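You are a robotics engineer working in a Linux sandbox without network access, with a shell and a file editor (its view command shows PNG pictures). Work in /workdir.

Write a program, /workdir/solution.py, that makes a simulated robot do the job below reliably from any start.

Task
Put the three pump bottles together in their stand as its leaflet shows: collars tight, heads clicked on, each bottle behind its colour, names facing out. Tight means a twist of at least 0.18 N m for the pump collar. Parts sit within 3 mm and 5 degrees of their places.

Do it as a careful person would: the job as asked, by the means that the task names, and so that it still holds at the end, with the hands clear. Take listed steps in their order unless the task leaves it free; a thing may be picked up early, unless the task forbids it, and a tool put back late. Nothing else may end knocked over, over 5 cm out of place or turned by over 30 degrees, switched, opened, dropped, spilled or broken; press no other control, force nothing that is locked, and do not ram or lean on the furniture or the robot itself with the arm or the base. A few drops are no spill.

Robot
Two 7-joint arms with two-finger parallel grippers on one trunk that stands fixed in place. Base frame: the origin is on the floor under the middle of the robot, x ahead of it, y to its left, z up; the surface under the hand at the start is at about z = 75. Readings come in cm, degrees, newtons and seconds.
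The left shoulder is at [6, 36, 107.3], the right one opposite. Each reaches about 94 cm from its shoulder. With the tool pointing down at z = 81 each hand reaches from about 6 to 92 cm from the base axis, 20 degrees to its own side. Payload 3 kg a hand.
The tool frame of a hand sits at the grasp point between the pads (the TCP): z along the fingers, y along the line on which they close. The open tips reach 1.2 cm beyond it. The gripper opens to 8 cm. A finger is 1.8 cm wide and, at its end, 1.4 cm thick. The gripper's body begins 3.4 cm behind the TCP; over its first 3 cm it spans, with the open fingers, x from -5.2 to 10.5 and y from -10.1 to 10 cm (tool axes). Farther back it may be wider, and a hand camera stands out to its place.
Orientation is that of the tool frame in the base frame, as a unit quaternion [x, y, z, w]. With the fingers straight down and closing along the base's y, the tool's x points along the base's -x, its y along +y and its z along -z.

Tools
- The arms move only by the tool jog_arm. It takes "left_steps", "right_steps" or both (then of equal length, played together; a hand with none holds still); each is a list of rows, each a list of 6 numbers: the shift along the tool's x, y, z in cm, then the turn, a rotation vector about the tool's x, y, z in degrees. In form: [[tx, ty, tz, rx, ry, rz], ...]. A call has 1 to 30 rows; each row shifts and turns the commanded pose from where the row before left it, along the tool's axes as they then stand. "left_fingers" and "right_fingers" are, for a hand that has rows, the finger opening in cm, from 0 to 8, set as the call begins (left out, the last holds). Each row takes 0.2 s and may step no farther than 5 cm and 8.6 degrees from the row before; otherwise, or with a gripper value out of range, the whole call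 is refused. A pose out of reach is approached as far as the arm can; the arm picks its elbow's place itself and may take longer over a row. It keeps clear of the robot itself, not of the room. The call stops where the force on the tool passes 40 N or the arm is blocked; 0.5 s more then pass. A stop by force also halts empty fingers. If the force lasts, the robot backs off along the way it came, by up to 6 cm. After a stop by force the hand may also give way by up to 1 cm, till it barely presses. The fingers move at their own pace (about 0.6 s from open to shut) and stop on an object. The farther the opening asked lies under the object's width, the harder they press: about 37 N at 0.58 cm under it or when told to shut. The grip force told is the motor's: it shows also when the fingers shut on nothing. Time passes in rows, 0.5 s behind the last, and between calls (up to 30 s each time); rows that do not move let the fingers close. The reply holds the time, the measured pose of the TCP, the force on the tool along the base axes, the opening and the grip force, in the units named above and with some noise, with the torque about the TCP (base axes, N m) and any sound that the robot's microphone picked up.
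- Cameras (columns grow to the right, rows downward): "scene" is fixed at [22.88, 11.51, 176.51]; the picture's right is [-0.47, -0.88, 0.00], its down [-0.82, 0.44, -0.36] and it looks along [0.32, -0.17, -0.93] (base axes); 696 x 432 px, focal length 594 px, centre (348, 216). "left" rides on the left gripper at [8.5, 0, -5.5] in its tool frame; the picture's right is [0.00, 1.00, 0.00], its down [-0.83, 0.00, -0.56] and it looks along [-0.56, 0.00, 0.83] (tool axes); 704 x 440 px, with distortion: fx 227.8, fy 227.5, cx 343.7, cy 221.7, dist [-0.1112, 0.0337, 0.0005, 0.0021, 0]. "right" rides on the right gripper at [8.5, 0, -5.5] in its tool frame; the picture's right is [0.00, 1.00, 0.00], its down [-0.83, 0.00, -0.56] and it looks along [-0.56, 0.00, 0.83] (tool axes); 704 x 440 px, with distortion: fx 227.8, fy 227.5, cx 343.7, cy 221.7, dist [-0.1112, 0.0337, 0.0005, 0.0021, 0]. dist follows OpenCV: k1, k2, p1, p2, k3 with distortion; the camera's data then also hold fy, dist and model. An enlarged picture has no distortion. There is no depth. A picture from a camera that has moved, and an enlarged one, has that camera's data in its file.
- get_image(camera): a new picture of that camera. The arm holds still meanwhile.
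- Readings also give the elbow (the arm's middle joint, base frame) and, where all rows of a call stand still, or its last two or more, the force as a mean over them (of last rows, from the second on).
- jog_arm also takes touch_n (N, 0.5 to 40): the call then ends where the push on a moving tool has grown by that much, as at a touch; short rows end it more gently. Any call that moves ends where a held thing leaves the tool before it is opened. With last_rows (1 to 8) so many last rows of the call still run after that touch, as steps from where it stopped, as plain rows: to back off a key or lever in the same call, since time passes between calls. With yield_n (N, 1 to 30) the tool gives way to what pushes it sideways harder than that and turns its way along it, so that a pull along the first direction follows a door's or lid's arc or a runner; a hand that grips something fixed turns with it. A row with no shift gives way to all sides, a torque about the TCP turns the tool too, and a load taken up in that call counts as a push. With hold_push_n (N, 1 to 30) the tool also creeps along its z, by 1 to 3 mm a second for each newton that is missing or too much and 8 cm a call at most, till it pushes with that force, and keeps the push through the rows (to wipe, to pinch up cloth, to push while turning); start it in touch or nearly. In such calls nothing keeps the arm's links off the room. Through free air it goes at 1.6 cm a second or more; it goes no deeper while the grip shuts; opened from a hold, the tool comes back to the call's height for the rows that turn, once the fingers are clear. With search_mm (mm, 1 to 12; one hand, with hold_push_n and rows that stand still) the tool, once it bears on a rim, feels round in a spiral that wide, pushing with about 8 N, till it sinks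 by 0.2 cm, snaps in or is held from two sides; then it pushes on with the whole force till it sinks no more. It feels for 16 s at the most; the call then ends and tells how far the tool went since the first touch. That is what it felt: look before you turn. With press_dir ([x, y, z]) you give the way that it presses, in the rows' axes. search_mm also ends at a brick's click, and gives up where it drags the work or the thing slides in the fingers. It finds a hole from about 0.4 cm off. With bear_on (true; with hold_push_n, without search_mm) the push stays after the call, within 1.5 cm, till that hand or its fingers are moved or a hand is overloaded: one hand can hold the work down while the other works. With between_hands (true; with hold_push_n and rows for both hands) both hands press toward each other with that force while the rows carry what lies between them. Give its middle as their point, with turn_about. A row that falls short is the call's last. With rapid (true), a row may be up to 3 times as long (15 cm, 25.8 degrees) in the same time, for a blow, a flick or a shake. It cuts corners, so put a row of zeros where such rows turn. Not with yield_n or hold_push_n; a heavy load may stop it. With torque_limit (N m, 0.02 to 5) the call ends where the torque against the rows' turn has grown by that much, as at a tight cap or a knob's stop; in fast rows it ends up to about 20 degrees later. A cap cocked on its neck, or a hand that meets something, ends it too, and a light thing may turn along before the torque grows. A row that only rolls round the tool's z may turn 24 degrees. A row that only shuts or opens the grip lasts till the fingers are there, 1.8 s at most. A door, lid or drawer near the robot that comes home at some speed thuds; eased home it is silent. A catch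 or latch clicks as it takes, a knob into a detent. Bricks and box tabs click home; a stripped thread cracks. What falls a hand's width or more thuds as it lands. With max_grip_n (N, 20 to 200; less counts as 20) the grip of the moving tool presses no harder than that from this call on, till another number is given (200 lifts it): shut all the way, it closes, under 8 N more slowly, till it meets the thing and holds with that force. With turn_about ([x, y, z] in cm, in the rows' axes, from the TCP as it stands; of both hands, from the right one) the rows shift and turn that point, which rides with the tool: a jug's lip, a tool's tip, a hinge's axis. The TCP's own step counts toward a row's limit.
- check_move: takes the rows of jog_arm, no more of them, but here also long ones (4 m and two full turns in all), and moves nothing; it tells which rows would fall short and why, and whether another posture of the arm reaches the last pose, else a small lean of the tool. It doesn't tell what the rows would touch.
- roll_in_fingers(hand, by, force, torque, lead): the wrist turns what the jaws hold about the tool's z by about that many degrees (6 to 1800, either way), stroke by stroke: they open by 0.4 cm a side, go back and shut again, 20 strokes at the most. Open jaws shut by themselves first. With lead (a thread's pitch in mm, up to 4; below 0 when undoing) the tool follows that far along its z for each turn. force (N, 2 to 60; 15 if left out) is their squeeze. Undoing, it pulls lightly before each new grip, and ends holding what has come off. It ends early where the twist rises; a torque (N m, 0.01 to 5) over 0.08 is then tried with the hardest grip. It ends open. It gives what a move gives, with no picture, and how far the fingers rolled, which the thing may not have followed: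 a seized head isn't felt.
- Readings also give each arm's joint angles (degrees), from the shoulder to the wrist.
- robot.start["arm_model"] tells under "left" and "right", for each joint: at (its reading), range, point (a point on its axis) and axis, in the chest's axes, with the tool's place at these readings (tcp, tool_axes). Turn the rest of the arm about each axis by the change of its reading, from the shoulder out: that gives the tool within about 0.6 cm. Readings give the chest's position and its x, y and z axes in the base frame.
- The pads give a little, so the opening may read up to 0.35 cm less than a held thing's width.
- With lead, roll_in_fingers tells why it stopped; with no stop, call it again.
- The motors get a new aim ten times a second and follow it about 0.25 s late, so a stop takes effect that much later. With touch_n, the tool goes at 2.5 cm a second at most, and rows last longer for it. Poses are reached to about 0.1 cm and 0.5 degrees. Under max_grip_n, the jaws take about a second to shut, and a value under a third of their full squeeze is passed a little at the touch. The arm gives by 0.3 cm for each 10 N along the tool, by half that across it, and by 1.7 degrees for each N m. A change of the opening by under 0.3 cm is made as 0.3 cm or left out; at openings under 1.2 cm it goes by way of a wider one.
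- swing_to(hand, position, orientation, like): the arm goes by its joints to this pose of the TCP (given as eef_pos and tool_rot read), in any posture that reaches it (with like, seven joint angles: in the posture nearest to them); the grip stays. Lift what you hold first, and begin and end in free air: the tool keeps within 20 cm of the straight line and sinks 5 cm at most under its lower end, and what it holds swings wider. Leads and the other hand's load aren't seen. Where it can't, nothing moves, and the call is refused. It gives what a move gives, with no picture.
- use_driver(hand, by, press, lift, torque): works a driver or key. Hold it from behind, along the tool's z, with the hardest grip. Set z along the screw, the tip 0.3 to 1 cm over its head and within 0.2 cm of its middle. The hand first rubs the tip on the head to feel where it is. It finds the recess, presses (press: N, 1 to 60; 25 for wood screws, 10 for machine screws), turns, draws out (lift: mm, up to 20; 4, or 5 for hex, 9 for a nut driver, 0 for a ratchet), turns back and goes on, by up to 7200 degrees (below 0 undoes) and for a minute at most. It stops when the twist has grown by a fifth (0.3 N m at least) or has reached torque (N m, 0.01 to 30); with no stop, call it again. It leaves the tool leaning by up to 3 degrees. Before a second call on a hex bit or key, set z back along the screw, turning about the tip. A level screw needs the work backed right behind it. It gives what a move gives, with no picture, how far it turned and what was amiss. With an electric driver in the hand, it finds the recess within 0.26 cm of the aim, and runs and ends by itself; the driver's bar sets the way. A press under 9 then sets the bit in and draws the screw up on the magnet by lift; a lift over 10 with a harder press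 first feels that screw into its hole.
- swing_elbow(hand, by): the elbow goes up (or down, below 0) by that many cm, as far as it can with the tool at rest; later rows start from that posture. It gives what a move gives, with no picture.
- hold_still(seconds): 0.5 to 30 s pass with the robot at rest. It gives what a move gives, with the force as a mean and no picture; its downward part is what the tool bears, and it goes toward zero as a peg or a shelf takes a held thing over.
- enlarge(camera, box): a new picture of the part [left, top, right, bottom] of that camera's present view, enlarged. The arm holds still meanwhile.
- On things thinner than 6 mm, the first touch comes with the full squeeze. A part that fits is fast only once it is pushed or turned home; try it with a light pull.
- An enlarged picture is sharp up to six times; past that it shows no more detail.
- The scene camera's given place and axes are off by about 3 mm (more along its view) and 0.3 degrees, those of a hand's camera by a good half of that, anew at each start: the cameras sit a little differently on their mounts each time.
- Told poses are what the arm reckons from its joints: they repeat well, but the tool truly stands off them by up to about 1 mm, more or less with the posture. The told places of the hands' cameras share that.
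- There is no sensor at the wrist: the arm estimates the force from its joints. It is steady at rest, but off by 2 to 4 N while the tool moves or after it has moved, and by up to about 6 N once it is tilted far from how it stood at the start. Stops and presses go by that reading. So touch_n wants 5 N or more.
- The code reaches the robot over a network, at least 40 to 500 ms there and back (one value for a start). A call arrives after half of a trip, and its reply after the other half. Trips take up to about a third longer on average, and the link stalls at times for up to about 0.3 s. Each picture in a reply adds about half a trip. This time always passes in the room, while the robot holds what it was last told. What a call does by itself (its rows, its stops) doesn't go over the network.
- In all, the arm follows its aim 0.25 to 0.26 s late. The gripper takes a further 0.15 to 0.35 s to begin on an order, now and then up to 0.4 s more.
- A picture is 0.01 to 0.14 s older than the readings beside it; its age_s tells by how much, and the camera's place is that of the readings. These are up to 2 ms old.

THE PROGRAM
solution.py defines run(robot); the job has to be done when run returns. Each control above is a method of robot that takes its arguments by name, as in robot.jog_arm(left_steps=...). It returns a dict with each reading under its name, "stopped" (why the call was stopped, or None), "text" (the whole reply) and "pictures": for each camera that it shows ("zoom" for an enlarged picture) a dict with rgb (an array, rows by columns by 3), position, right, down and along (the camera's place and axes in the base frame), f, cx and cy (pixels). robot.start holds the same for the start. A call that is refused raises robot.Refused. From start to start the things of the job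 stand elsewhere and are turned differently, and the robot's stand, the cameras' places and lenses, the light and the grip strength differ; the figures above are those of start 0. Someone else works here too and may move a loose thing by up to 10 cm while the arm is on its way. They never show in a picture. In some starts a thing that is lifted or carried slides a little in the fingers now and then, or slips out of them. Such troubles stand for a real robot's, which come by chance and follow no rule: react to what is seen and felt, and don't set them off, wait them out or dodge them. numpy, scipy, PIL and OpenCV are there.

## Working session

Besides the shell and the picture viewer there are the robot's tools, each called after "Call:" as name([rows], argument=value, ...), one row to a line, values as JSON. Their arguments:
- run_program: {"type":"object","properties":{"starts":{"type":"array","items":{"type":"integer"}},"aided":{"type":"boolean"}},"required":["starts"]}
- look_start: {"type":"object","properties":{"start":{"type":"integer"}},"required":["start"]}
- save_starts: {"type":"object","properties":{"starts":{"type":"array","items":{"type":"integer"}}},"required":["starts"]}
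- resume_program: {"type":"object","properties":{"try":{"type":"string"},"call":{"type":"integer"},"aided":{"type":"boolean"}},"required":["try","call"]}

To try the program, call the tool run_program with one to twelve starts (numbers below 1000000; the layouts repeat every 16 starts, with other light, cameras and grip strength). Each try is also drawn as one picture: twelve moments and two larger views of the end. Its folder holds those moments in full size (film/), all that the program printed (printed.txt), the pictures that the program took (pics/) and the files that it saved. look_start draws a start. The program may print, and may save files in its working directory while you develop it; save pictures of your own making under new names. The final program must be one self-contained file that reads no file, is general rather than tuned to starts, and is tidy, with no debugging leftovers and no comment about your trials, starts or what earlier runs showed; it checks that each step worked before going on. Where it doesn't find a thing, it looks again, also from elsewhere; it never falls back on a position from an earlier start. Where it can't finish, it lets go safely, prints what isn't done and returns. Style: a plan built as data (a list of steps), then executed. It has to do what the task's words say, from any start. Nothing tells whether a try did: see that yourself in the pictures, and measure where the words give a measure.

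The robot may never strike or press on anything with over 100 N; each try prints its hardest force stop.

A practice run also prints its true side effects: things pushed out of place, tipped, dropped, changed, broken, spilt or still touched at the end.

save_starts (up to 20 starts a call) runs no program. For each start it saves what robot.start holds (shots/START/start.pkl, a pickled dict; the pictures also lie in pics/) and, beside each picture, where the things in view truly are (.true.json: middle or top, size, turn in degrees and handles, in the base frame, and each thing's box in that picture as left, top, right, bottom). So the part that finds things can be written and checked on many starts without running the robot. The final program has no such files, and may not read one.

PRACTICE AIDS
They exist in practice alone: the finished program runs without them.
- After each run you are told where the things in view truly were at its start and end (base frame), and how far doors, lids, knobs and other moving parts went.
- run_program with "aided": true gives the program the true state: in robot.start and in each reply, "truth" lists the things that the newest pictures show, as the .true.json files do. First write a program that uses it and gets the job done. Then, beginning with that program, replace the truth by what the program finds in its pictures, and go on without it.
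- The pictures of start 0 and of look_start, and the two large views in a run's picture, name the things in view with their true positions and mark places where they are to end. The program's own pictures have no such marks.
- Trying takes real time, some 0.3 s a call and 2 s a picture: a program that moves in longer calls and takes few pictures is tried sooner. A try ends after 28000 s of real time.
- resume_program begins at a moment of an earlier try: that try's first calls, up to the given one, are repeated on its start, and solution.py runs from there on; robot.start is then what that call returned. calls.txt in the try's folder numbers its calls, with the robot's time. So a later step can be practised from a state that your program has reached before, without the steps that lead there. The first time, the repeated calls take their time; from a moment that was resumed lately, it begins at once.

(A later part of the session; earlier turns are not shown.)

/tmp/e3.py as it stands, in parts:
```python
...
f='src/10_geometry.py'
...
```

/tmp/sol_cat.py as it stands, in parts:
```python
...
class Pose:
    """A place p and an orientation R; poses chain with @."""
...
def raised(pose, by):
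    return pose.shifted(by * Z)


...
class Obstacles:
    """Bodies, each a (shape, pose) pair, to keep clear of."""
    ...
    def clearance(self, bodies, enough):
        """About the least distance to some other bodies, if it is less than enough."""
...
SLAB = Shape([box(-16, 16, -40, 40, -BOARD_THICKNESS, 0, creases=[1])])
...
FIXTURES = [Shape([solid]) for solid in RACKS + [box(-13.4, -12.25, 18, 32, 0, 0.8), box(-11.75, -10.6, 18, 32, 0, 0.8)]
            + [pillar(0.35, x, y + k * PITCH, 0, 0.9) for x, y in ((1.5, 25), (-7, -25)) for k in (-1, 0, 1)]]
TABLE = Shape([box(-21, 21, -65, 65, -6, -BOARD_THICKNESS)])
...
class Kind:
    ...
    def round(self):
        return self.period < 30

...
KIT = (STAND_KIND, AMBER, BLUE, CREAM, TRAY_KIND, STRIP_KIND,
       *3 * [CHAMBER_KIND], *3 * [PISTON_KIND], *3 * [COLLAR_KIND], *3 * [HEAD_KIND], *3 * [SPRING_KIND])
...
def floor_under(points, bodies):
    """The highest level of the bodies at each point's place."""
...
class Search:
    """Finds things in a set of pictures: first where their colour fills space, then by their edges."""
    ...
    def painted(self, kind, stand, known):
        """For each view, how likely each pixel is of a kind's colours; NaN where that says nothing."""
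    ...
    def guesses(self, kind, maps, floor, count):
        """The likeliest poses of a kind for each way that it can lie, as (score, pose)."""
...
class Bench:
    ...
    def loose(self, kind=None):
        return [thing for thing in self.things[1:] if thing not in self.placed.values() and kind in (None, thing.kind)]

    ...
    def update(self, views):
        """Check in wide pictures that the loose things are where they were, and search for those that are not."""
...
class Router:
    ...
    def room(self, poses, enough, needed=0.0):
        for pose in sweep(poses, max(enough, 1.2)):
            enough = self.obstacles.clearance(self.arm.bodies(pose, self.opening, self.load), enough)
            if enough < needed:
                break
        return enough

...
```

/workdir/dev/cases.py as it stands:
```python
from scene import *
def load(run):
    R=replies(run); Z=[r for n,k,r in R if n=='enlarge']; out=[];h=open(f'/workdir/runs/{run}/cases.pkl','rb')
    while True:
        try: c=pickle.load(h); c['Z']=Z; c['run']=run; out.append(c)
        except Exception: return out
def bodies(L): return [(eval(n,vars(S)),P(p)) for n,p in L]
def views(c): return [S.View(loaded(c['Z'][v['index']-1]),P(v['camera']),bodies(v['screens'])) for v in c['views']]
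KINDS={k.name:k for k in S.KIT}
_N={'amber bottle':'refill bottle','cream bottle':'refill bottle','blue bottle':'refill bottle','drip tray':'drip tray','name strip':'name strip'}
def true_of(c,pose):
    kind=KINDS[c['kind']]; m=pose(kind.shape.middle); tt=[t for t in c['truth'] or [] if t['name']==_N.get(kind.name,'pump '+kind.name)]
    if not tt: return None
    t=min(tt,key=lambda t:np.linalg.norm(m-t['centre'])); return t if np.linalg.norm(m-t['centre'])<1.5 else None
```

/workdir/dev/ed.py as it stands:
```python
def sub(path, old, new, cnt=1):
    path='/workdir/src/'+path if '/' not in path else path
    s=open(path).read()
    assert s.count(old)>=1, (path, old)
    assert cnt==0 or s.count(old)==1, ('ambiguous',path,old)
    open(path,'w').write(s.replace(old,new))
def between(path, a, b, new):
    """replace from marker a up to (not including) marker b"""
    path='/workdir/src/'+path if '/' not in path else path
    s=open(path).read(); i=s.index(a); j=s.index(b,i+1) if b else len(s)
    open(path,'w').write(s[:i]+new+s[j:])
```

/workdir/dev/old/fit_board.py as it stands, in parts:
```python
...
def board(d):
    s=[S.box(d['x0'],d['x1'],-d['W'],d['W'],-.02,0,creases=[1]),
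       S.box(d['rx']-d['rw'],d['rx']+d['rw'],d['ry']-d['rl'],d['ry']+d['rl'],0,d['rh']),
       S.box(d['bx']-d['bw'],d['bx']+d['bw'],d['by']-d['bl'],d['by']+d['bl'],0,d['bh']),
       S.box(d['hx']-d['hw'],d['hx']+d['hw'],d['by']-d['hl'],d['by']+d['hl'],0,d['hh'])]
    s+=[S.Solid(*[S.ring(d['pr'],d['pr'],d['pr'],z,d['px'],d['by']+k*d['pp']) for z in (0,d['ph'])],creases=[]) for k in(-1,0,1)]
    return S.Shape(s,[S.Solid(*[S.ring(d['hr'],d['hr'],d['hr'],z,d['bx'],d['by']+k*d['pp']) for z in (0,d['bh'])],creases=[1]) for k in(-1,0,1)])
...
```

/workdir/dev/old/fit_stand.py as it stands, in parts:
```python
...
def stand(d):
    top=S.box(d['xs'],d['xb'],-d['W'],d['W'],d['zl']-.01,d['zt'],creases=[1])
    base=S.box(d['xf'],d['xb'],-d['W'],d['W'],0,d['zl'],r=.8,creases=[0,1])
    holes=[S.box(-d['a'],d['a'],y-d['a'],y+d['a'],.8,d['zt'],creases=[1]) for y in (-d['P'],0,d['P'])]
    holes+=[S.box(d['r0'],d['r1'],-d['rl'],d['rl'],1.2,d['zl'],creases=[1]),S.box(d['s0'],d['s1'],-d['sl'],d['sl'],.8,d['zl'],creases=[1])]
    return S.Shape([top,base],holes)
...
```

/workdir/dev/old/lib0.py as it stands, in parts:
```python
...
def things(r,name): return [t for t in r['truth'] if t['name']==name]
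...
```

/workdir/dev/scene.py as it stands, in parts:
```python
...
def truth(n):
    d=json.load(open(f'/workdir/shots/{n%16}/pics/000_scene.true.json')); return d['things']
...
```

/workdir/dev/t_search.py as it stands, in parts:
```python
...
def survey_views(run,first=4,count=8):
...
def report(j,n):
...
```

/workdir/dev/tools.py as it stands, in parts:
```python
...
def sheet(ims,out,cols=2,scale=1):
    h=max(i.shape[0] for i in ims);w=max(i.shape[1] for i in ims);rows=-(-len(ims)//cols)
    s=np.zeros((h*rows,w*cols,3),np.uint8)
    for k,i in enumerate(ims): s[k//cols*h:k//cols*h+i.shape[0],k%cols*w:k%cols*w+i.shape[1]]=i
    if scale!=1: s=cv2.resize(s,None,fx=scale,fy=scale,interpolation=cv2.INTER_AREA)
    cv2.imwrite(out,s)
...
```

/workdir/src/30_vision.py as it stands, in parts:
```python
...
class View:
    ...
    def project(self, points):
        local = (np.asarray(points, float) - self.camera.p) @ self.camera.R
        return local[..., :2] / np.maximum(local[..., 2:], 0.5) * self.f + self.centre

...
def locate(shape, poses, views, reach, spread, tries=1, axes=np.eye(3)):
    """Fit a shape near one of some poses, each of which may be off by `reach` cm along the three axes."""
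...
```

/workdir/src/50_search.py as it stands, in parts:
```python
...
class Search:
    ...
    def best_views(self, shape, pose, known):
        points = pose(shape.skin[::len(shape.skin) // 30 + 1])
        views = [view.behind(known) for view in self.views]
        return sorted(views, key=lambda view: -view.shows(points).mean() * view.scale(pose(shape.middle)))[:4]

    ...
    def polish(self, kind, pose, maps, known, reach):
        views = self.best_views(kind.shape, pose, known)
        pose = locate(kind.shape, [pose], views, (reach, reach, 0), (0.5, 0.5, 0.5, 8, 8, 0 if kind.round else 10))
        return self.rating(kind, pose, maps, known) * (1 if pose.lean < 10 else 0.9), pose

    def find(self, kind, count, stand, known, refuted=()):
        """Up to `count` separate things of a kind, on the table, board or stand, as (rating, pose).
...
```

Call:
run_program(starts=[48,49,50,51,52,53,54,55,56,57,58,59], aided=true)

```text
start 48: the program ran to its end; ended at 62 s after 43 calls; force stops 0; side effects: none; picture: runs/023_start48/film.png
truly, at the start (base frame, cm): refill bottle middle [66.0, 8.5, 82.4], turned -90.0 degrees; pump chamber middle [66.0, -26.5, 82.5], turned -90.0 degrees; pump spring middle [51.9, 2.8, 77.7], turned -165.0 degrees; pump piston middle [56.8, 5.5, 78.3], turned -48.0 degrees; refill bottle middle [66.0, 16.9, 82.4], turned -86.0 degrees; pump chamber middle [66.0, -34.0, 82.5], turned -90.0 degrees; pump spring middle [41.2, 20.8, 77.7], turned 23.0 degrees; pump piston middle [40.6, 17.7, 78.3], turned -146.0 degrees; refill bottle middle [65.5, 26.5, 82.4], turned -82.0 degrees; pump chamber middle [66.0, -41.5, 82.5], turned -90.0 degrees; pump spring middle [60.6, 16.4, 77.7], turned 20.0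 degrees; pump piston middle [48.1, 5.2, 78.3], turned -31.0 degrees; drip tray middle [46.5, -10.5, 77.0], turned -54.0 degrees; name strip middle [43.5, 16.0, 77.6], turned -90.0 degrees; pump collar middle [57.0, -26.5, 77.6], turned -90.0 degrees; pump head middle [47.1, -26.5, 77.2], turned -90.0 degrees
truly, at the end (base frame, cm): refill bottle middle [66.0, 8.5, 82.4], turned -90.0 degrees; pump chamber middle [66.0, -26.5, 82.5], turned -90.0 degrees; pump spring middle [51.9, 2.8, 77.7], turned -165.0 degrees; pump piston middle [56.8, 5.5, 78.3], turned -48.0 degrees; refill bottle middle [66.0, 16.9, 82.4], turned -86.0 degrees; pump chamber middle [66.0, -34.0, 82.5], turned -90.0 degrees; pump spring middle [41.2, 20.8, 77.7], turned 23.0 degrees; pump piston middle [40.6, 17.7, 78.3], turned -146.0 degrees; refill bottle middle [65.5, 26.5, 82.4], turned -82.0 degrees; pump chamber middle [66.0, -41.5, 82.5], turned -90.0 degrees; pump spring middle [60.6, 16.4, 77.7], turned 20.0 degrees; pump piston middle [48.1, 5.2, 78.3], turned -31.0 degrees; drip tray middle [46.5, -10.5, 77.0], turned -54.0 degrees; name strip middle [43.5, 16.0, 77.6], turned -90.0 degrees; pump collar middle [57.0, -26.5, 77.6], turned -90.0 degrees; pump head middle [47.1, -26.5, 77.2], turned -90.0 degrees

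start 49: the program ran to its end; ended at 50 s after 43 calls; force stops 0; side effects: none; picture: runs/023_start49/film.png
truly, at the start (base frame, cm): refill bottle middle [76.0, 8.5, 82.4], turned -90.0 degrees; pump chamber middle [76.0, -26.5, 82.5], turned -90.0 degrees; pump spring middle [62.5, 14.3, 77.7], turned 2.0 degrees; pump piston middle [66.2, 26.8, 78.3], turned -59.0 degrees; refill bottle middle [76.0, 16.9, 82.4], turned -86.0 degrees; pump chamber middle [76.0, -34.0, 82.5], turned -90.0 degrees; pump spring middle [62.6, 18.4, 77.7], turned -52.0 degrees; pump piston middle [48.8, 22.5, 77.1], turned 159.0 degrees; refill bottle middle [76.0, 25.3, 82.4], turned -93.0 degrees; pump chamber middle [76.0, -41.5, 82.5], turned -90.0 degrees; pump spring middle [69.7, 8.3, 77.7], turned -75.0 degrees; pump piston middle [57.1, 19.8, 78.3], turned 34.0 degrees; drip tray middle [54.1, -5.6, 77.0], turned -60.0 degrees; name strip middle [53.5, 16.0, 77.6], turned -90.0 degrees; pump collar middle [67.0, -26.5, 77.6], turned -90.0 degrees; pump head middle [57.1, -26.5, 77.2], turned -90.0 degrees
truly, at the end (base frame, cm): refill bottle middle [76.0, 8.5, 82.4], turned -90.0 degrees; pump chamber middle [76.0, -26.5, 82.5], turned -90.0 degrees; pump spring middle [62.5, 14.3, 77.7], turned 2.0 degrees; pump piston middle [66.2, 26.8, 78.3], turned -59.0 degrees; refill bottle middle [76.0, 16.9, 82.4], turned -86.0 degrees; pump chamber middle [76.0, -34.0, 82.5], turned -90.0 degrees; pump spring middle [62.6, 18.4, 77.7], turned -52.0 degrees; pump piston middle [48.8, 22.5, 77.1], turned 159.0 degrees; refill bottle middle [76.0, 25.3, 82.4], turned -93.0 degrees; pump chamber middle [76.0, -41.5, 82.5], turned -90.0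 degrees; pump spring middle [69.7, 8.3, 77.7], turned -75.0 degrees; pump piston middle [57.1, 19.8, 78.3], turned 34.0 degrees; drip tray middle [54.1, -5.6, 77.0], turned -60.0 degrees; name strip middle [53.5, 16.0, 77.6], turned -90.0 degrees; pump collar middle [67.0, -26.5, 77.6], turned -90.0 degrees; pump head middle [57.1, -26.5, 77.2], turned -90.0 degrees

start 50: the program ran to its end; ended at 63 s after 43 calls; force stops 0; side effects: none; picture: runs/023_start50/film.png
truly, at the start (base frame, cm): refill bottle middle [61.0, 13.5, 82.4], turned -90.0 degrees; pump chamber middle [61.0, -21.5, 82.5], turned -90.0 degrees; pump spring middle [41.4, 16.6, 77.7], turned -11.0 degrees; pump piston middle [41.1, 26.8, 78.3], turned 110.0 degrees; refill bottle middle [61.0, 21.9, 82.4], turned -86.0 degrees; pump chamber middle [61.0, -29.0, 82.5], turned -90.0 degrees; pump spring middle [52.2, 34.6, 77.7], turned 128.0 degrees; pump piston middle [36.4, 0.7, 78.3], turned -17.0 degrees; refill bottle middle [61.0, 30.3, 82.4], turned -93.0 degrees; pump chamber middle [61.0, -36.5, 82.5], turned -90.0 degrees; pump spring middle [40.1, 35.1, 77.7], turned -55.0 degrees; pump piston middle [53.8, 13.3, 78.3], turned 70.0 degrees; drip tray middle [42.3, -1.3, 77.0], turned 99.0 degrees; name strip middle [38.5, 21.0, 77.6], turned -90.0 degrees; pump collar middle [51.8, -23.3, 77.6], turned -93.0 degrees; pump head middle [42.1, -21.5, 77.2], turned -90.0 degrees
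truly, at the end (base frame, cm): refill bottle middle [61.0, 13.5, 82.4], turned -90.0 degrees; pump chamber middle [61.0, -21.5, 82.5], turned -90.0 degrees; pump spring middle [41.4, 16.6, 77.7], turned -11.0 degrees; pump piston middle [41.1, 26.8, 78.3], turned 110.0 degrees; refill bottle middle [61.0, 21.9, 82.4], turned -86.0 degrees; pump chamber middle [61.0, -29.0, 82.5], turned -90.0 degrees; pump spring middle [52.2, 34.6, 77.7], turned 128.0 degrees; pump piston middle [36.4, 0.7, 78.3], turned -17.0 degrees; refill bottle middle [61.0, 30.3, 82.4], turned -93.0 degrees; pump chamber middle [61.0, -36.5, 82.5], turned -90.0 degrees; pump spring middle [40.1, 35.1, 77.7], turned -55.0 degrees; pump piston middle [53.8, 13.3, 78.3], turned 70.0 degrees; drip tray middle [42.3, -1.3, 77.0], turned 99.0 degrees; name strip middle [38.5, 21.0, 77.6], turned -90.0 degrees; pump collar middle [51.8, -23.3, 77.6], turned -93.0 degrees; pump head middle [42.1, -21.5, 77.2], turned -90.0 degrees

start 51: the program ran to its end; ended at 62 s after 43 calls; force stops 0; side effects: none; picture: runs/023_start51/film.png
truly, at the start (base frame, cm): refill bottle middle [66.0, 13.5, 82.4], turned -90.0 degrees; pump chamber middle [66.0, -21.5, 82.5], turned -90.0 degrees; pump spring middle [56.3, 35.4, 77.7], turned -175.0 degrees; pump piston middle [50.6, 9.5, 78.3], turned 105.0 degrees; refill bottle middle [66.0, 21.9, 82.4], turned -86.0 degrees; pump chamber middle [66.0, -29.0, 82.5], turned -90.0 degrees; pump spring middle [39.9, 9.1, 77.7], turned -2.0 degrees; pump piston middle [60.1, 25.3, 78.3], turned 126.0 degrees; refill bottle middle [66.0, 30.3, 82.4], turned -93.0 degrees; pump chamber middle [66.0, -36.5, 82.5], turned -90.0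 degrees; pump spring middle [53.7, 29.3, 77.7], turned -38.0 degrees; pump piston middle [38.5, 14.8, 77.1], turned -13.0 degrees; drip tray middle [44.0, -5.6, 77.0], turned -50.0 degrees; name strip middle [43.5, 21.0, 77.6], turned -90.0 degrees; pump collar middle [57.0, -21.5, 77.6], turned -90.0 degrees; pump head middle [47.1, -21.5, 77.2], turned -90.0 degrees
truly, at the end (base frame, cm): refill bottle middle [66.0, 13.5, 82.4], turned -90.0 degrees; pump chamber middle [66.0, -21.5, 82.5], turned -90.0 degrees; pump spring middle [56.3, 35.4, 77.7], turned -175.0 degrees; pump piston middle [50.6, 9.5, 78.3], turned 105.0 degrees; refill bottle middle [66.0, 21.9, 82.4], turned -86.0 degrees; pump chamber middle [66.0, -29.0, 82.5], turned -90.0 degrees; pump spring middle [39.9, 9.1, 77.7], turned -2.0 degrees; pump piston middle [60.1, 25.3, 78.3], turned 126.0 degrees; refill bottle middle [66.0, 30.3, 82.4], turned -93.0 degrees; pump chamber middle [66.0, -36.5, 82.5], turned -90.0 degrees; pump spring middle [53.7, 29.3, 77.7], turned -38.0 degrees; pump piston middle [38.5, 14.8, 77.1], turned -13.0 degrees; drip tray middle [44.0, -5.6, 77.0], turned -50.0 degrees; name strip middle [43.5, 21.0, 77.6], turned -90.0 degrees; pump collar middle [57.0, -21.5, 77.6], turned -90.0 degrees; pump head middle [47.1, -21.5, 77.2], turned -90.0 degrees

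start 52: the program ran to its end; ended at 61 s after 43 calls; force stops 0; side effects: none; picture: runs/023_start52/film.png
truly, at the start (base frame, cm): refill bottle middle [76.0, 3.5, 82.4], turned -90.0 degrees; pump chamber middle [76.0, -31.5, 82.5], turned -90.0 degrees; pump spring middle [59.7, -12.5, 77.7], turned 164.0 degrees; pump piston middle [55.6, -25.4, 78.3], turned 140.0 degrees; refill bottle middle [76.0, 11.9, 82.4], turned -86.0 degrees; pump chamber middle [76.0, -39.0, 82.5], turned -90.0 degrees; pump spring middle [67.6, 16.9, 77.7], turned -114.0 degrees; pump piston middle [65.9, 25.8, 78.3], turned 122.0 degrees; refill bottle middle [76.0, 20.3, 82.4], turned -93.0 degrees; pump chamber middle [76.0, -46.5, 82.5], turned -90.0 degrees; pump spring middle [50.7, -4.8, 77.7], turned -32.0 degrees; pump piston middle [60.2, -0.6, 78.3], turned -98.0 degrees; drip tray middle [50.2, -19.3, 77.0], turned -91.0 degrees; name strip middle [53.5, 11.0, 77.6], turned -90.0 degrees; pump collar middle [67.0, -31.5, 77.6], turned -90.0 degrees; pump head middle [57.1, -31.5, 77.2], turned -90.0 degrees
truly, at the end (base frame, cm): refill bottle middle [76.0, 3.5, 82.4], turned -90.0 degrees; pump chamber middle [76.0, -31.5, 82.5], turned -90.0 degrees; pump spring middle [59.7, -12.5, 77.7], turned 164.0 degrees; pump piston middle [55.6, -25.4, 78.3], turned 140.0 degrees; refill bottle middle [76.0, 11.9, 82.4], turned -86.0 degrees; pump chamber middle [76.0, -39.0, 82.5], turned -90.0 degrees; pump spring middle [67.6, 16.9, 77.7], turned -114.0 degrees; pump piston middle [65.9, 25.8, 78.3], turned 122.0 degrees; refill bottle middle [76.0, 20.3, 82.4], turned -93.0 degrees; pump chamber middle [76.0, -46.5, 82.5],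 turned -90.0 degrees; pump spring middle [50.7, -4.8, 77.7], turned -32.0 degrees; pump piston middle [60.2, -0.6, 78.3], turned -98.0 degrees; drip tray middle [50.2, -19.3, 77.0], turned -91.0 degrees; name strip middle [53.5, 11.0, 77.6], turned -90.0 degrees; pump collar middle [67.0, -31.5, 77.6], turned -90.0 degrees; pump head middle [57.1, -31.5, 77.2], turned -90.0 degrees

start 53: the program ran to its end; ended at 72 s after 43 calls; force stops 0; side effects: none; picture: runs/023_start53/film.png
truly, at the start (base frame, cm): refill bottle middle [61.0, 18.5, 82.4], turned -90.0 degrees; pump chamber middle [61.0, -16.5, 82.5], turned -90.0 degrees; pump spring middle [45.3, -2.0, 77.7], turned 24.0 degrees; pump piston middle [52.9, 28.0, 78.3], turned -66.0 degrees; refill bottle middle [61.0, 26.9, 82.4], turned -86.0 degrees; pump chamber middle [61.0, -24.0, 82.5], turned -90.0 degrees; pump spring middle [35.1, 9.2, 77.7], turned -136.0 degrees; pump piston middle [48.3, 37.5, 78.3], turned 13.0 degrees; refill bottle middle [59.7, 35.7, 82.4], turned -77.0 degrees; pump chamber middle [61.0, -31.5, 82.5], turned -90.0 degrees; pump spring middle [45.1, 37.6, 77.7], turned 168.0 degrees; pump piston middle [54.4, 18.6, 78.3], turned -4.0 degrees; drip tray middle [35.2, -3.3, 77.0], turned -95.0 degrees; name strip middle [38.5, 26.0, 77.6], turned -90.0 degrees; pump collar middle [51.1, -16.4, 77.6], turned -36.0 degrees; pump head middle [42.1, -16.5, 77.2], turned -90.0 degrees
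truly, at the end (base frame, cm): refill bottle middle [61.0, 18.5, 82.4], turned -90.0 degrees; pump chamber middle [61.0, -16.5, 82.5], turned -90.0 degrees; pump spring middle [45.3, -2.0, 77.7], turned 24.0 degrees; pump piston middle [52.9, 28.0, 78.3], turned -66.0 degrees; refill bottle middle [61.0, 26.9, 82.4], turned -86.0 degrees; pump chamber middle [61.0, -24.0, 82.5], turned -90.0 degrees; pump spring middle [35.1, 9.2, 77.7], turned -136.0 degrees; pump piston middle [48.3, 37.5, 78.3], turned 13.0 degrees; refill bottle middle [59.7, 35.7, 82.4], turned -77.0 degrees; pump chamber middle [61.0, -31.5, 82.5], turned -90.0 degrees; pump spring middle [45.1, 37.6, 77.7], turned 168.0 degrees; pump piston middle [54.4, 18.6, 78.3], turned -4.0 degrees; drip tray middle [35.2, -3.3, 77.0], turned -95.0 degrees; name strip middle [38.5, 26.0, 77.6], turned -90.0 degrees; pump collar middle [51.1, -16.4, 77.6], turned -36.0 degrees; pump head middle [42.1, -16.5, 77.2], turned -90.0 degrees

start 54: the program ran to its end; ended at 61 s after 43 calls; force stops 0; side effects: none; picture: runs/023_start54/film.png
truly, at the start (base frame, cm): refill bottle middle [76.0, 18.5, 82.4], turned -90.0 degrees; pump chamber middle [76.0, -16.5, 82.5], turned -90.0 degrees; pump spring middle [61.6, 13.8, 77.7], turned -60.0 degrees; pump piston middle [68.7, 44.2, 75.6], turned -25.0 degrees; refill bottle middle [76.0, 26.9, 82.4], turned -86.0 degrees; pump chamber middle [76.0, -24.0, 82.5], turned -90.0 degrees; pump spring middle [52.4, 0.3, 77.7], turned -175.0 degrees; pump piston middle [48.5, 14.6, 77.1], turned 1.0 degrees; refill bottle middle [76.0, 35.3, 82.4], turned -93.0 degrees; pump chamber middle [76.0, -31.5, 82.5], turned -90.0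 degrees; pump spring middle [64.5, 39.9, 77.7], turned -99.0 degrees; pump piston middle [64.7, 27.2, 78.3], turned -143.0 degrees; drip tray middle [56.0, 1.0, 77.0], turned -90.0 degrees; name strip middle [53.5, 26.0, 77.6], turned -90.0 degrees; pump collar middle [67.0, -16.5, 77.6], turned -90.0 degrees; pump head middle [57.1, -16.5, 77.2], turned -90.0 degrees
truly, at the end (base frame, cm): refill bottle middle [76.0, 18.5, 82.4], turned -90.0 degrees; pump chamber middle [76.0, -16.5, 82.5], turned -90.0 degrees; pump spring middle [61.6, 13.8, 77.7], turned -60.0 degrees; pump piston middle [68.7, 44.2, 75.6], turned -25.0 degrees; refill bottle middle [76.0, 26.9, 82.4], turned -86.0 degrees; pump chamber middle [76.0, -24.0, 82.5], turned -90.0 degrees; pump spring middle [52.4, 0.3, 77.7], turned -175.0 degrees; pump piston middle [48.5, 14.6, 77.1], turned 1.0 degrees; refill bottle middle [76.0, 35.3, 82.4], turned -93.0 degrees; pump chamber middle [76.0, -31.5, 82.5], turned -90.0 degrees; pump spring middle [64.5, 39.9, 77.7], turned -99.0 degrees; pump piston middle [64.7, 27.2, 78.3], turned -143.0 degrees; drip tray middle [56.0, 1.0, 77.0], turned -90.0 degrees; name strip middle [53.5, 26.0, 77.6], turned -90.0 degrees; pump collar middle [67.0, -16.5, 77.6], turned -90.0 degrees; pump head middle [57.1, -16.5, 77.2], turned -90.0 degrees

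start 55: the program ran to its end; ended at 54 s after 43 calls; force stops 0; side effects: none; picture: runs/023_start55/film.png
truly, at the start (base frame, cm): refill bottle middle [61.0, 18.5, 82.4], turned -90.0 degrees; pump chamber middle [61.0, -16.5, 82.5], turned -90.0 degrees; pump spring middle [43.5, 12.1, 77.7], turned 3.0 degrees; pump piston middle [36.7, -12.6, 78.3], turned 24.0 degrees; refill bottle middle [61.0, 26.9, 82.4], turned -86.0 degrees; pump chamber middle [61.0, -24.0, 82.5], turned -90.0 degrees; pump spring middle [36.2, 29.0, 77.7], turned -73.0 degrees; pump piston middle [53.9, 32.8, 78.3], turned -123.0 degrees; refill bottle middle [61.0, 35.3, 82.4], turned -93.0 degrees; pump chamber middle [61.0, -31.5, 82.5], turned -90.0 degrees; pump spring middle [55.2, 41.9, 76.5], turned 6.0 degrees; pump piston middle [39.0, 40.5, 78.3], turned 5.0 degrees; drip tray middle [39.2, -0.4, 77.0], turned -104.0 degrees; name strip middle [38.5, 26.0, 77.6], turned -90.0 degrees; pump collar middle [52.0, -16.5, 77.6], turned -90.0 degrees; pump head middle [43.0, -17.0, 77.2], turned 83.0 degrees
truly, at the end (base frame, cm): refill bottle middle [61.0, 18.5, 82.4], turned -90.0 degrees; pump chamber middle [61.0, -16.5, 82.5], turned -90.0 degrees; pump spring middle [43.5, 12.1, 77.7], turned 3.0 degrees; pump piston middle [36.7, -12.6, 78.3], turned 24.0 degrees; refill bottle middle [61.0, 26.9, 82.4], turned -86.0 degrees; pump chamber middle [61.0, -24.0, 82.5], turned -90.0 degrees; pump spring middle [36.2, 29.0, 77.7], turned -73.0 degrees; pump piston middle [53.9, 32.8, 78.3], turned -123.0 degrees; refill bottle middle [61.0, 35.3, 82.4], turned -93.0 degrees; pump chamber middle [61.0, -31.5, 82.5], turned -90.0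 degrees; pump spring middle [55.2, 41.9, 76.5], turned 6.0 degrees; pump piston middle [39.0, 40.5, 78.3], turned 5.0 degrees; drip tray middle [39.2, -0.4, 77.0], turned -104.0 degrees; name strip middle [38.5, 26.0, 77.6], turned -90.0 degrees; pump collar middle [52.0, -16.5, 77.6], turned -90.0 degrees; pump head middle [43.0, -17.0, 77.2], turned 83.0 degrees

start 56: the program ran to its end; ended at 62 s after 43 calls; force stops 0; side effects: none; picture: runs/023_start56/film.png
truly, at the start (base frame, cm): refill bottle middle [71.0, 8.5, 82.4], turned -90.0 degrees; pump chamber middle [71.0, -26.5, 82.5], turned -90.0 degrees; pump spring middle [52.2, -12.5, 77.7], turned -170.0 degrees; pump piston middle [75.2, -4.9, 78.3], turned 146.0 degrees; refill bottle middle [71.0, 16.9, 82.4], turned -86.0 degrees; pump chamber middle [71.0, -34.0, 82.5], turned -90.0 degrees; pump spring middle [45.6, -5.3, 77.7], turned 37.0 degrees; pump piston middle [44.9, 16.7, 78.3], turned 88.0 degrees; refill bottle middle [71.0, 25.3, 82.4], turned -93.0 degrees; pump chamber middle [71.0, -41.5, 82.5], turned -90.0 degrees; pump spring middle [63.9, 27.8, 77.7], turned 42.0 degrees; pump piston middle [51.5, 22.4, 78.3], turned 129.0 degrees; drip tray middle [56.3, -13.0, 77.0], turned -86.0 degrees; name strip middle [48.5, 16.0, 77.6], turned -90.0 degrees; pump collar middle [62.0, -26.5, 77.6], turned -90.0 degrees; pump head middle [52.1, -26.5, 77.2], turned -90.0 degrees
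truly, at the end (base frame, cm): refill bottle middle [71.0, 8.5, 82.4], turned -90.0 degrees; pump chamber middle [71.0, -26.5, 82.5], turned -90.0 degrees; pump spring middle [52.2, -12.5, 77.7], turned -170.0 degrees; pump piston middle [75.2, -4.9, 78.3], turned 146.0 degrees; refill bottle middle [71.0, 16.9, 82.4], turned -86.0 degrees; pump chamber middle [71.0, -34.0, 82.5], turned -90.0 degrees; pump spring middle [45.6, -5.3, 77.7], turned 37.0 degrees; pump piston middle [44.9, 16.7, 78.3], turned 88.0 degrees; refill bottle middle [71.0, 25.3, 82.4], turned -93.0 degrees; pump chamber middle [71.0, -41.5, 82.5], turned -90.0 degrees; pump spring middle [63.9, 27.8, 77.7], turned 42.0 degrees; pump piston middle [51.5, 22.4, 78.3], turned 129.0 degrees; drip tray middle [56.3, -13.0, 77.0], turned -86.0 degrees; name strip middle [48.5, 16.0, 77.6], turned -90.0 degrees; pump collar middle [62.0, -26.5, 77.6], turned -90.0 degrees; pump head middle [52.1, -26.5, 77.2], turned -90.0 degrees

start 57: the program ran to its end; ended at 61 s after 43 calls; force stops 0; side effects: none; picture: runs/023_start57/film.png
truly, at the start (base frame, cm): refill bottle middle [66.0, 3.5, 82.4], turned -90.0 degrees; pump chamber middle [66.0, -31.5, 82.5], turned -90.0 degrees; pump spring middle [60.6, 11.8, 77.7], turned 10.0 degrees; pump piston middle [52.3, -20.7, 78.3], turned 130.0 degrees; refill bottle middle [66.0, 11.9, 82.4], turned -86.0 degrees; pump chamber middle [66.0, -39.0, 82.5], turned -90.0 degrees; pump spring middle [46.4, 26.5, 76.6], turned -32.0 degrees; pump piston middle [56.7, 8.7, 78.3], turned -166.0 degrees; refill bottle middle [66.0, 20.3, 82.4], turned -93.0 degrees; pump chamber middle [66.0, -46.5, 82.5], turned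 -90.0 degrees; pump spring middle [46.6, 14.5, 77.7], turned -153.0 degrees; pump piston middle [58.7, 24.6, 78.3], turned -74.0 degrees; drip tray middle [43.9, -18.1, 77.0], turned 113.0 degrees; name strip middle [43.5, 11.0, 77.6], turned -90.0 degrees; pump collar middle [57.0, -31.5, 77.6], turned -90.0 degrees; pump head middle [47.1, -31.5, 77.2], turned -90.0 degrees
truly, at the end (base frame, cm): refill bottle middle [66.0, 3.5, 82.4], turned -90.0 degrees; pump chamber middle [66.0, -31.5, 82.5], turned -90.0 degrees; pump spring middle [60.6, 11.8, 77.7], turned 10.0 degrees; pump piston middle [52.3, -20.7, 78.3], turned 130.0 degrees; refill bottle middle [66.0, 11.9, 82.4], turned -86.0 degrees; pump chamber middle [66.0, -39.0, 82.5], turned -90.0 degrees; pump spring middle [46.4, 26.5, 76.6], turned -32.0 degrees; pump piston middle [56.7, 8.7, 78.3], turned -166.0 degrees; refill bottle middle [66.0, 20.3, 82.4], turned -93.0 degrees; pump chamber middle [66.0, -46.5, 82.5], turned -90.0 degrees; pump spring middle [46.6, 14.5, 77.7], turned -153.0 degrees; pump piston middle [58.7, 24.6, 78.3], turned -74.0 degrees; drip tray middle [43.9, -18.1, 77.0], turned 113.0 degrees; name strip middle [43.5, 11.0, 77.6], turned -90.0 degrees; pump collar middle [57.0, -31.5, 77.6], turned -90.0 degrees; pump head middle [47.1, -31.5, 77.2], turned -90.0 degrees

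start 58: the program ran to its end; ended at 58 s after 43 calls; force stops 0; side effects: none; picture: runs/023_start58/film.png
truly, at the start (base frame, cm): refill bottle middle [56.0, 13.5, 82.4], turned -90.0 degrees; pump chamber middle [56.0, -21.5, 82.5], turned -90.0 degrees; pump spring middle [30.0, -2.8, 77.7], turned -59.0 degrees; pump piston middle [42.4, 2.3, 78.3], turned 74.0 degrees; refill bottle middle [56.0, 21.9, 82.4], turned -86.0 degrees; pump chamber middle [56.0, -29.0, 82.5], turned -90.0 degrees; pump spring middle [28.5, 6.2, 76.5], turned 129.0 degrees; pump piston middle [39.4, 7.1, 78.3], turned -103.0 degrees; refill bottle middle [56.0, 30.3, 82.4], turned -93.0 degrees; pump chamber middle [56.0, -36.5, 82.5], turned -90.0 degrees; pump spring middle [37.6, 22.3, 77.7], turned 112.0 degrees; pump piston middle [32.2, 2.3, 78.3], turned 173.0 degrees; drip tray middle [36.0, -4.0, 77.0], turned -90.0 degrees; name strip middle [33.5, 21.0, 77.6], turned -90.0 degrees; pump collar middle [48.5, -22.2, 77.6], turned -16.0 degrees; pump head middle [38.3, -22.2, 77.2], turned -117.0 degrees
truly, at the end (base frame, cm): refill bottle middle [56.0, 13.5, 82.4], turned -90.0 degrees; pump chamber middle [56.0, -21.5, 82.5], turned -90.0 degrees; pump spring middle [30.0, -2.8, 77.7], turned -59.0 degrees; pump piston middle [42.4, 2.3, 78.3], turned 74.0 degrees; refill bottle middle [56.0, 21.9, 82.4], turned -86.0 degrees; pump chamber middle [56.0, -29.0, 82.5], turned -90.0 degrees; pump spring middle [28.5, 6.2, 76.5], turned 129.0 degrees; pump piston middle [39.4, 7.1, 78.3], turned -103.0 degrees; refill bottle middle [56.0, 30.3, 82.4], turned -93.0 degrees; pump chamber middle [56.0, -36.5, 82.5], turned -90.0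 degrees; pump spring middle [37.6, 22.3, 77.7], turned 112.0 degrees; pump piston middle [32.2, 2.3, 78.3], turned 173.0 degrees; drip tray middle [36.0, -4.0, 77.0], turned -90.0 degrees; name strip middle [33.5, 21.0, 77.6], turned -90.0 degrees; pump collar middle [48.5, -22.2, 77.6], turned -16.0 degrees; pump head middle [38.3, -22.2, 77.2], turned -117.0 degrees

start 59: the program ran to its end; ended at 57 s after 43 calls; force stops 0; side effects: none; picture: runs/023_start59/film.png
truly, at the start (base frame, cm): refill bottle middle [56.0, 18.5, 82.4], turned -90.0 degrees; pump chamber middle [56.0, -16.5, 82.5], turned -90.0 degrees; pump spring middle [31.7, -4.1, 77.7], turned 21.0 degrees; pump piston middle [31.7, 11.0, 78.3], turned 134.0 degrees; refill bottle middle [56.0, 26.9, 82.4], turned -86.0 degrees; pump chamber middle [56.0, -24.0, 82.5], turned -90.0 degrees; pump spring middle [42.5, 34.4, 77.7], turned -64.0 degrees; pump piston middle [38.1, 22.8, 78.3], turned 135.0 degrees; refill bottle middle [56.0, 35.3, 82.4], turned -93.0 degrees; pump chamber middle [56.0, -31.5, 82.5], turned -90.0 degrees; pump spring middle [35.9, 15.2, 77.7], turned -95.0 degrees; pump piston middle [50.4, 29.4, 78.3], turned 180.0 degrees; drip tray middle [38.6, 2.7, 77.0], turned 100.0 degrees; name strip middle [33.5, 26.0, 77.6], turned -90.0 degrees; pump collar middle [48.5, -16.3, 77.6], turned -99.0 degrees; pump head middle [37.1, -16.5, 77.2], turned -90.0 degrees
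truly, at the end (base frame, cm): refill bottle middle [56.0, 18.5, 82.4], turned -90.0 degrees; pump chamber middle [56.0, -16.5, 82.5], turned -90.0 degrees; pump spring middle [31.7, -4.1, 77.7], turned 21.0 degrees; pump piston middle [31.7, 11.0, 78.3], turned 134.0 degrees; refill bottle middle [56.0, 26.9, 82.4], turned -86.0 degrees; pump chamber middle [56.0, -24.0, 82.5], turned -90.0 degrees; pump spring middle [42.5, 34.4, 77.7], turned -64.0 degrees; pump piston middle [38.1, 22.8, 78.3], turned 135.0 degrees; refill bottle middle [56.0, 35.3, 82.4], turned -93.0 degrees; pump chamber middle [56.0, -31.5, 82.5], turned -90.0 degrees; pump spring middle [35.9, 15.2, 77.7], turned -95.0 degrees; pump piston middle [50.4, 29.4, 78.3], turned 180.0 degrees; drip tray middle [38.6, 2.7, 77.0], turned 100.0 degrees; name strip middle [33.5, 26.0, 77.6], turned -90.0 degrees; pump collar middle [48.5, -16.3, 77.6], turned -99.0 degrees; pump head middle [37.1, -16.5, 77.2], turned -90.0 degrees
```

```bash
cd /workdir; (./py dev/t_search.py 023_start{48,49,50,51,52,53} 018_start{28,29} > /tmp/a.txt 2>&1 & ./py dev/t_search.py 023_start{54,55,56,57,58,59} 018_start{30,31} > /tmp/b.txt 2>&1; wait); cat /tmp/a.txt /tmp/b.txt | cut -c1-250
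```

```text
023_start48 | board | [55.43 -9.06 76.22] | 28s
023_start49 | board | [65.38 -9.02 76.19] | 27s
023_start50 | board | [50.47 -4.02 76.24] | 27s | spring [39.2 22.  76.7] err [-2.2  5.4 -1. ] lean 91/0
023_start51 | board | [55.47 -3.99 76.24] | 28s
023_start52 | board | [ 65.52 -14.03  76.38] | 27s | drip tray [ 50.  -19.3  77.1] err [-0.2 -0.   0.1] lean 11/0 | name strip [53.6 11.1 78.1] err [0.1 0.1 0.5] lean 0/0
023_start53 | board | [50.52  1.04 76.25] | 27s | drip tray [34.9 -3.4 77.4] err [-0.3 -0.1  0.4] lean 42/0
018_start28 | board | [73.12  5.75 76.85] | 3s | amber bottle MISSING | blue bottle MISSING | cream bottle MISSING | drip tray MISSING | name strip MISSING | chamber MISSING | chamber MISSING | chamber MISSING | piston MISSING | piston MISSING | pist
018_start29 | board | [61.2   0.95 75.33] | 24s | amber bottle MISSING | blue bottle MISSING | cream bottle MISSING | drip tray MISSING | name strip MISSING | chamber MISSING | chamber MISSING | chamber MISSING | piston MISSING | piston MISSING | pis
023_start54 | board | [65.43  0.93 76.25] | 28s | chamber [ 75.7 -31.5  82.9] err [-0.3 -0.   0.4] lean 0/0 | spring [54.3 24.7 77.2] err [-7.3 10.9 -0.5] lean 88/0
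023_start55 | board | [50.59  1.16 76.16] | 27s
023_start56 | board | [60.53 -8.84 76.25] | 28s
023_start57 | board | [ 55.47 -13.8   76.2 ] | 27s | drip tray [ 44.  -18.1  77.4] err [ 0.1 -0.   0.4] lean 0/0
023_start58 | board | [45.53 -4.1  76.26] | 27s
023_start59 | board | [45.47  1.01 76.13] | 27s | spring [34.  24.  76.7] err [-1.9  8.8 -1. ] lean 90/0
018_start30 | board | [67.87 16.33 75.6 ] | 3s | amber bottle MISSING | blue bottle MISSING | cream bottle MISSING | drip tray MISSING | name strip MISSING | chamber MISSING | chamber MISSING | chamber MISSING | piston MISSING | piston MISSING | pist
018_start31 | board | [63.48  7.59 75.98] | 3s | amber bottle MISSING | blue bottle MISSING | cream bottle MISSING | drip tray MISSING | name strip MISSING | chamber MISSING | chamber MISSING | chamber MISSING | piston MISSING | piston MISSING | pist
```

```bash
cd /workdir; cat > /tmp/e.py <<'E'
from ed import *
between('50_search.py','    def polish(self','    def find(self','''    def polish(self, kind, pose, maps, known, reach):
        """Fit a thing near a pose, as (rating, pose). One that is not upright has to be clearer, and to have room."""
        views, spin = self.best_views(kind.shape, pose, known), 0 if kind.round else 10
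        spread = (0.5, 0.5, 0.12, 1, 1, spin) if pose.lean < 5 else (0.4, 0.4, 0.4, 8, 8, spin)
        pose = locate(kind.shape, [pose], views, (reach, reach, 0), spread)
        rating = self.rating(kind, pose, maps, known)
        if pose.lean > 5:
            solid = [(shape, self.board) for shape in (*FIXTURES, SLAB, TABLE)] + known
            rating *= 0.8 if Obstacles(solid).clearance([(kind.shape, raised(pose, 0.35))], 0.1) >= 0 else 0.4
        return rating, pose

''')
E
./py /tmp/e.py; cat > dev/t_search2.py <<'E'
from t_search import *
LOG=[]
S.trace=lambda *a: LOG.append(a) if a[0]=='found' else None
for run in sys.argv[1:]:
    LOG.clear(); j,vs=survey_views(run); j.bench.update(vs); bad=report(j,int(run.split('start')[1]))
    cnt={k.name:S.KIT.count(k) for k in S.KIT}
    print(run[-7:],' '.join(f"{n[:3] if n!='name strip' else 'str'} {f[min(cnt[n],len(f))-1][0]:.2f}/{f[cnt[n]][0] if len(f)>cnt[n] else 0:.2f}".replace('0.','.') for _,n,f in LOG),*bad,sep=' | ',flush=True)
E
(./py dev/t_search2.py 023_start{48,49,50,51,52,53} 022_start{33,37} > /tmp/a.txt 2>&1 & ./py dev/t_search2.py 023_start{54,55,56,57,58,59} 022_start{39,42} > /tmp/b.txt 2>&1; wait); cat /tmp/a.txt /tmp/b.txt | cut -c1-290
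```

```text
start48 | sta .75/.07 amb .73/.13 blu .62/.22 cre .49/.07 dri .69/.39 str .69/.43 cha .41/.21 pis .60/.00 col .64/.27 hea .67/.26 spr .59/.14
start49 | sta .76/.09 amb .71/.16 blu .54/.19 cre .54/.11 dri .69/.35 str .71/.42 cha .40/.22 pis .57/.00 col .59/.28 hea .61/.23 spr .57/.16
start50 | sta .75/.10 amb .70/.16 blu .49/.19 cre .54/.09 dri .69/.42 str .68/.38 cha .41/.21 pis .57/.04 col .59/.23 hea .64/.05 spr .12/.11 | spring MISSING
start51 | sta .74/.06 amb .70/.13 blu .48/.21 cre .45/.09 dri .64/.41 str .61/.43 cha .43/.13 pis .61/.01 col .59/.29 hea .64/.20 spr .65/.15
start52 | sta .75/.06 amb .72/.21 blu .52/.21 cre .45/.12 dri .76/.38 str .73/.44 cha .42/.19 pis .57/.09 col .65/.26 hea .68/.08 spr .57/.15
start53 | sta .74/.08 amb .71/.16 blu .65/.24 cre .45/.11 dri .73/.42 str .72/.45 cha .43/.11 pis .53/.00 col .63/.27 hea .68/.08 spr .66/.12
start33 | sta .76/.07 amb .70/.17 blu .52/.20 cre .43/.13 dri .72/.40 str .50/.44 cha .48/.24 pis .54/.00 col .59/.28 hea .58/.18 spr .16/.16 | spring MISSING
start37 | sta .74/.08 amb .70/.13 blu .69/.20 cre .47/.10 dri .72/.40 str .60/.43 cha .43/.20 pis .58/.00 col .62/.25 hea .67/.00 spr .58/.12
start54 | sta .74/.09 amb .72/.15 blu .56/.18 cre .49/.06 dri .71/.39 str .63/.43 cha .40/.22 pis .52/.20 col .64/.26 hea .64/.21 spr .20/.12 | spring MISSING
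start55 | sta .74/.08 amb .67/.15 blu .48/.20 cre .43/.10 dri .64/.40 str .52/.42 cha .42/.20 pis .46/.09 col .60/.26 hea .66/.11 spr .30/.13
start56 | sta .75/.22 amb .69/.14 blu .50/.21 cre .45/.13 dri .74/.37 str .58/.41 cha .44/.23 pis .56/.00 col .64/.28 hea .67/.13 spr .62/.15
start57 | sta .77/.09 amb .68/.17 blu .51/.20 cre .50/.06 dri .69/.41 str .57/.46 cha .41/.15 pis .56/.07 col .59/.26 hea .61/.06 spr .40/.15
start58 | sta .76/.09 amb .72/.13 blu .53/.22 cre .50/.08 dri .72/.41 str .64/.30 cha .39/.14 pis .52/.03 col .59/.20 hea .65/.12 spr .53/.13
start59 | sta .76/.08 amb .69/.14 blu .52/.20 cre .48/.11 dri .69/.42 str .56/.29 cha .46/.11 pis .53/.06 col .62/.23 hea .64/.11 spr .11/.11 | spring MISSING
start39 | sta .76/.09 amb .70/.11 blu .51/.22 cre .47/.09 dri .71/.38 str .60/.42 cha .42/.18 pis .56/.08 col .58/.28 hea .62/.12 spr .19/.11 | spring MISSING
start42 | sta .77/.11 amb .66/.13 blu .52/.23 cre .49/.11 dri .74/.42 str .59/.34 cha .47/.20 pis .53/.06 col .59/.21 hea .61/.29 spr .60/.14
```

```bash
cd /workdir; cat > /tmp/t5.py <<'E'
from t_search import *
ims=[]
for run in sys.argv[1:]:
    n=int(run.split('start')[1]); j,vs=survey_views(run); j.bench.update(vs); b=j.bench; K=S.SPRING_KIND
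    s=S.Search(vs,b.board); known=[t.body for t in b.things[1:] if t.pose and t.kind is not K]
    maps=s.painted(K,[b.stand.body],known); floor=s.cells.copy()
    floor[...,2]=S.floor_under(floor.reshape(-1,3),[(S.SLAB,b.board),b.stand.body]).reshape(floor.shape[:2]).clip(b.board.p[2]-1.2)
    G=s.guesses(K,maps,floor,8)
    print(run,[(round(float(sc),2),p(K.shape.middle)[:2].round().tolist(),round(p.lean)) for sc,p in G[:14]])
    for t in truth(n):
        if t['name']=='pump spring' and not any(x.pose and np.linalg.norm(x.middle-t['centre'])<1 for x in b.loose(K)):
            p=Pose(np.array(t['centre'])-(0,0,1.5)); r=s.polish(K,p,maps,known,0.5)
            print('  true',t['centre'],'rating',r[0],'rank',[(i,round(float(sc),2)) for i,(sc,q) in enumerate(G) if np.linalg.norm(q(K.shape.middle)-t['centre'])<1.5][:3])
            for v in s.best_views(K.shape,p,known)[:3]:
                c=v.project(np.array(t['centre'])); v0=[w for w in maps if w.index==v.index][0] if hasattr(v,'index') else [w for w in maps if w.rgb is v.rgb][0]
                a=cv2.getRectSubPix(np.uint8(np.clip(v.rgb[...,::-1]*1.3,0,255)),(80,80),tuple(c)); m=np.nan_to_num(maps[v0],nan=0.5); m=cv2.getRectSubPix(np.uint8(m*255),(80,80),tuple(c))
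                ims+=[cv2.resize(a,None,fx=2,fy=2),cv2.resize(cv2.cvtColor(m,cv2.COLOR_GRAY2BGR),None,fx=2,fy=2)]
sheet(ims,f'/workdir/v/s_{sys.argv[1][-2:]}.png',6)
E
(./py /tmp/t5.py 023_start50 022_start33 022_start39 > /tmp/a.txt 2>&1 & ./py /tmp/t5.py 023_start54 023_start59 > /tmp/b.txt 2>&1; wait); cat /tmp/a.txt /tmp/b.txt | cut -c1-420; python3 -c "
import cv2; cv2.imwrite('v/a.png',cv2.vconcat([cv2.imread('v/s_50.png'),cv2.imread('v/s_54.png')]))"
```

```text
023_start50 [(0.53, [39.0, 21.0], 90), (0.51, [39.0, 23.0], 90), (0.51, [40.0, 28.0], 90), (0.5, [39.0, 20.0], 90), (0.5, [39.0, 25.0], 90), (0.48, [40.0, 27.0], 90), (0.47, [39.0, 18.0], 90), (0.46, [31.0, 19.0], 60), (0.46, [39.0, 16.0], 90), (0.46, [40.0, 35.0], 0), (0.46, [40.0, 28.0], 0), (0.45, [40.0, 28.0], 60), (0.45, [31.0, 17.0], 60), (0.45, [31.0, 18.0], 0)]
  true [52.2, 34.6, 77.7] rating 0.4208344551431929 rank []
022_start33 [(0.59, [70.0, 8.0], 0), (0.55, [54.0, 16.0], 90), (0.52, [54.0, 15.0], 90), (0.51, [55.0, 21.0], 90), (0.5, [54.0, 18.0], 90), (0.49, [63.0, 18.0], 0), (0.48, [54.0, 10.0], 90), (0.48, [54.0, 13.0], 90), (0.48, [45.0, -15.0], 90), (0.48, [45.0, -19.0], 90), (0.47, [46.0, 20.0], 60), (0.47, [46.0, 17.0], 60), (0.47, [46.0, 7.0], 60), (0.47, [46.0, -30.0], 60)]
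  true [62.5, 14.3, 77.7] rating 0.3674427976663289 rank [(24, 0.46), (28, 0.45)]
022_start39 [(0.55, [40.0, 31.0], 90), (0.54, [39.0, 27.0], 90), (0.53, [36.0, 29.0], 0), (0.53, [44.0, 12.0], 0), (0.52, [39.0, 29.0], 90), (0.52, [40.0, 20.0], 90), (0.52, [39.0, 26.0], 90), (0.51, [39.0, 24.0], 90), (0.5, [40.0, 33.0], 90), (0.48, [39.0, 23.0], 90), (0.48, [31.0, 22.0], 60), (0.47, [31.0, 24.0], 60), (0.47, [31.0, 20.0], 60), (0.47, [40.0, 20.0], 60)]
  true [55.2, 41.9, 76.5] rating 0.17891752813488873 rank []
023_start54 [(0.58, [62.0, 14.0], 0), (0.56, [54.0, 26.0], 90), (0.54, [54.0, 27.0], 90), (0.54, [54.0, 24.0], 90), (0.54, [54.0, 21.0], 90), (0.53, [55.0, 31.0], 90), (0.52, [54.0, 23.0], 90), (0.51, [54.0, 29.0], 90), (0.5, [52.0, 0.0], 0), (0.48, [46.0, 26.0], 60), (0.47, [46.0, 24.0], 60), (0.47, [45.0, 24.0], 90), (0.47, [46.0, 23.0], 60), (0.47, [54.0, 21.0], 60)]
  true [64.5, 39.9, 77.7] rating 0.5369389368220914 rank [(29, 0.44)]
023_start59 [(0.54, [35.0, 31.0], 90), (0.52, [32.0, -4.0], 0), (0.51, [34.0, 27.0], 90), (0.51, [34.0, 24.0], 90), (0.5, [34.0, 28.0], 90), (0.5, [36.0, 15.0], 0), (0.5, [34.0, 30.0], 90), (0.49, [34.0, 20.0], 90), (0.49, [25.0, 24.0], 90), (0.48, [25.0, 22.0], 90), (0.47, [26.0, 25.0], 60), (0.46, [26.0, 19.0], 30), (0.46, [26.0, 26.0], 60), (0.46, [26.0, 22.0], 60)]
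  true [42.5, 34.4, 77.7] rating 0.4268133212686879 rank []
```

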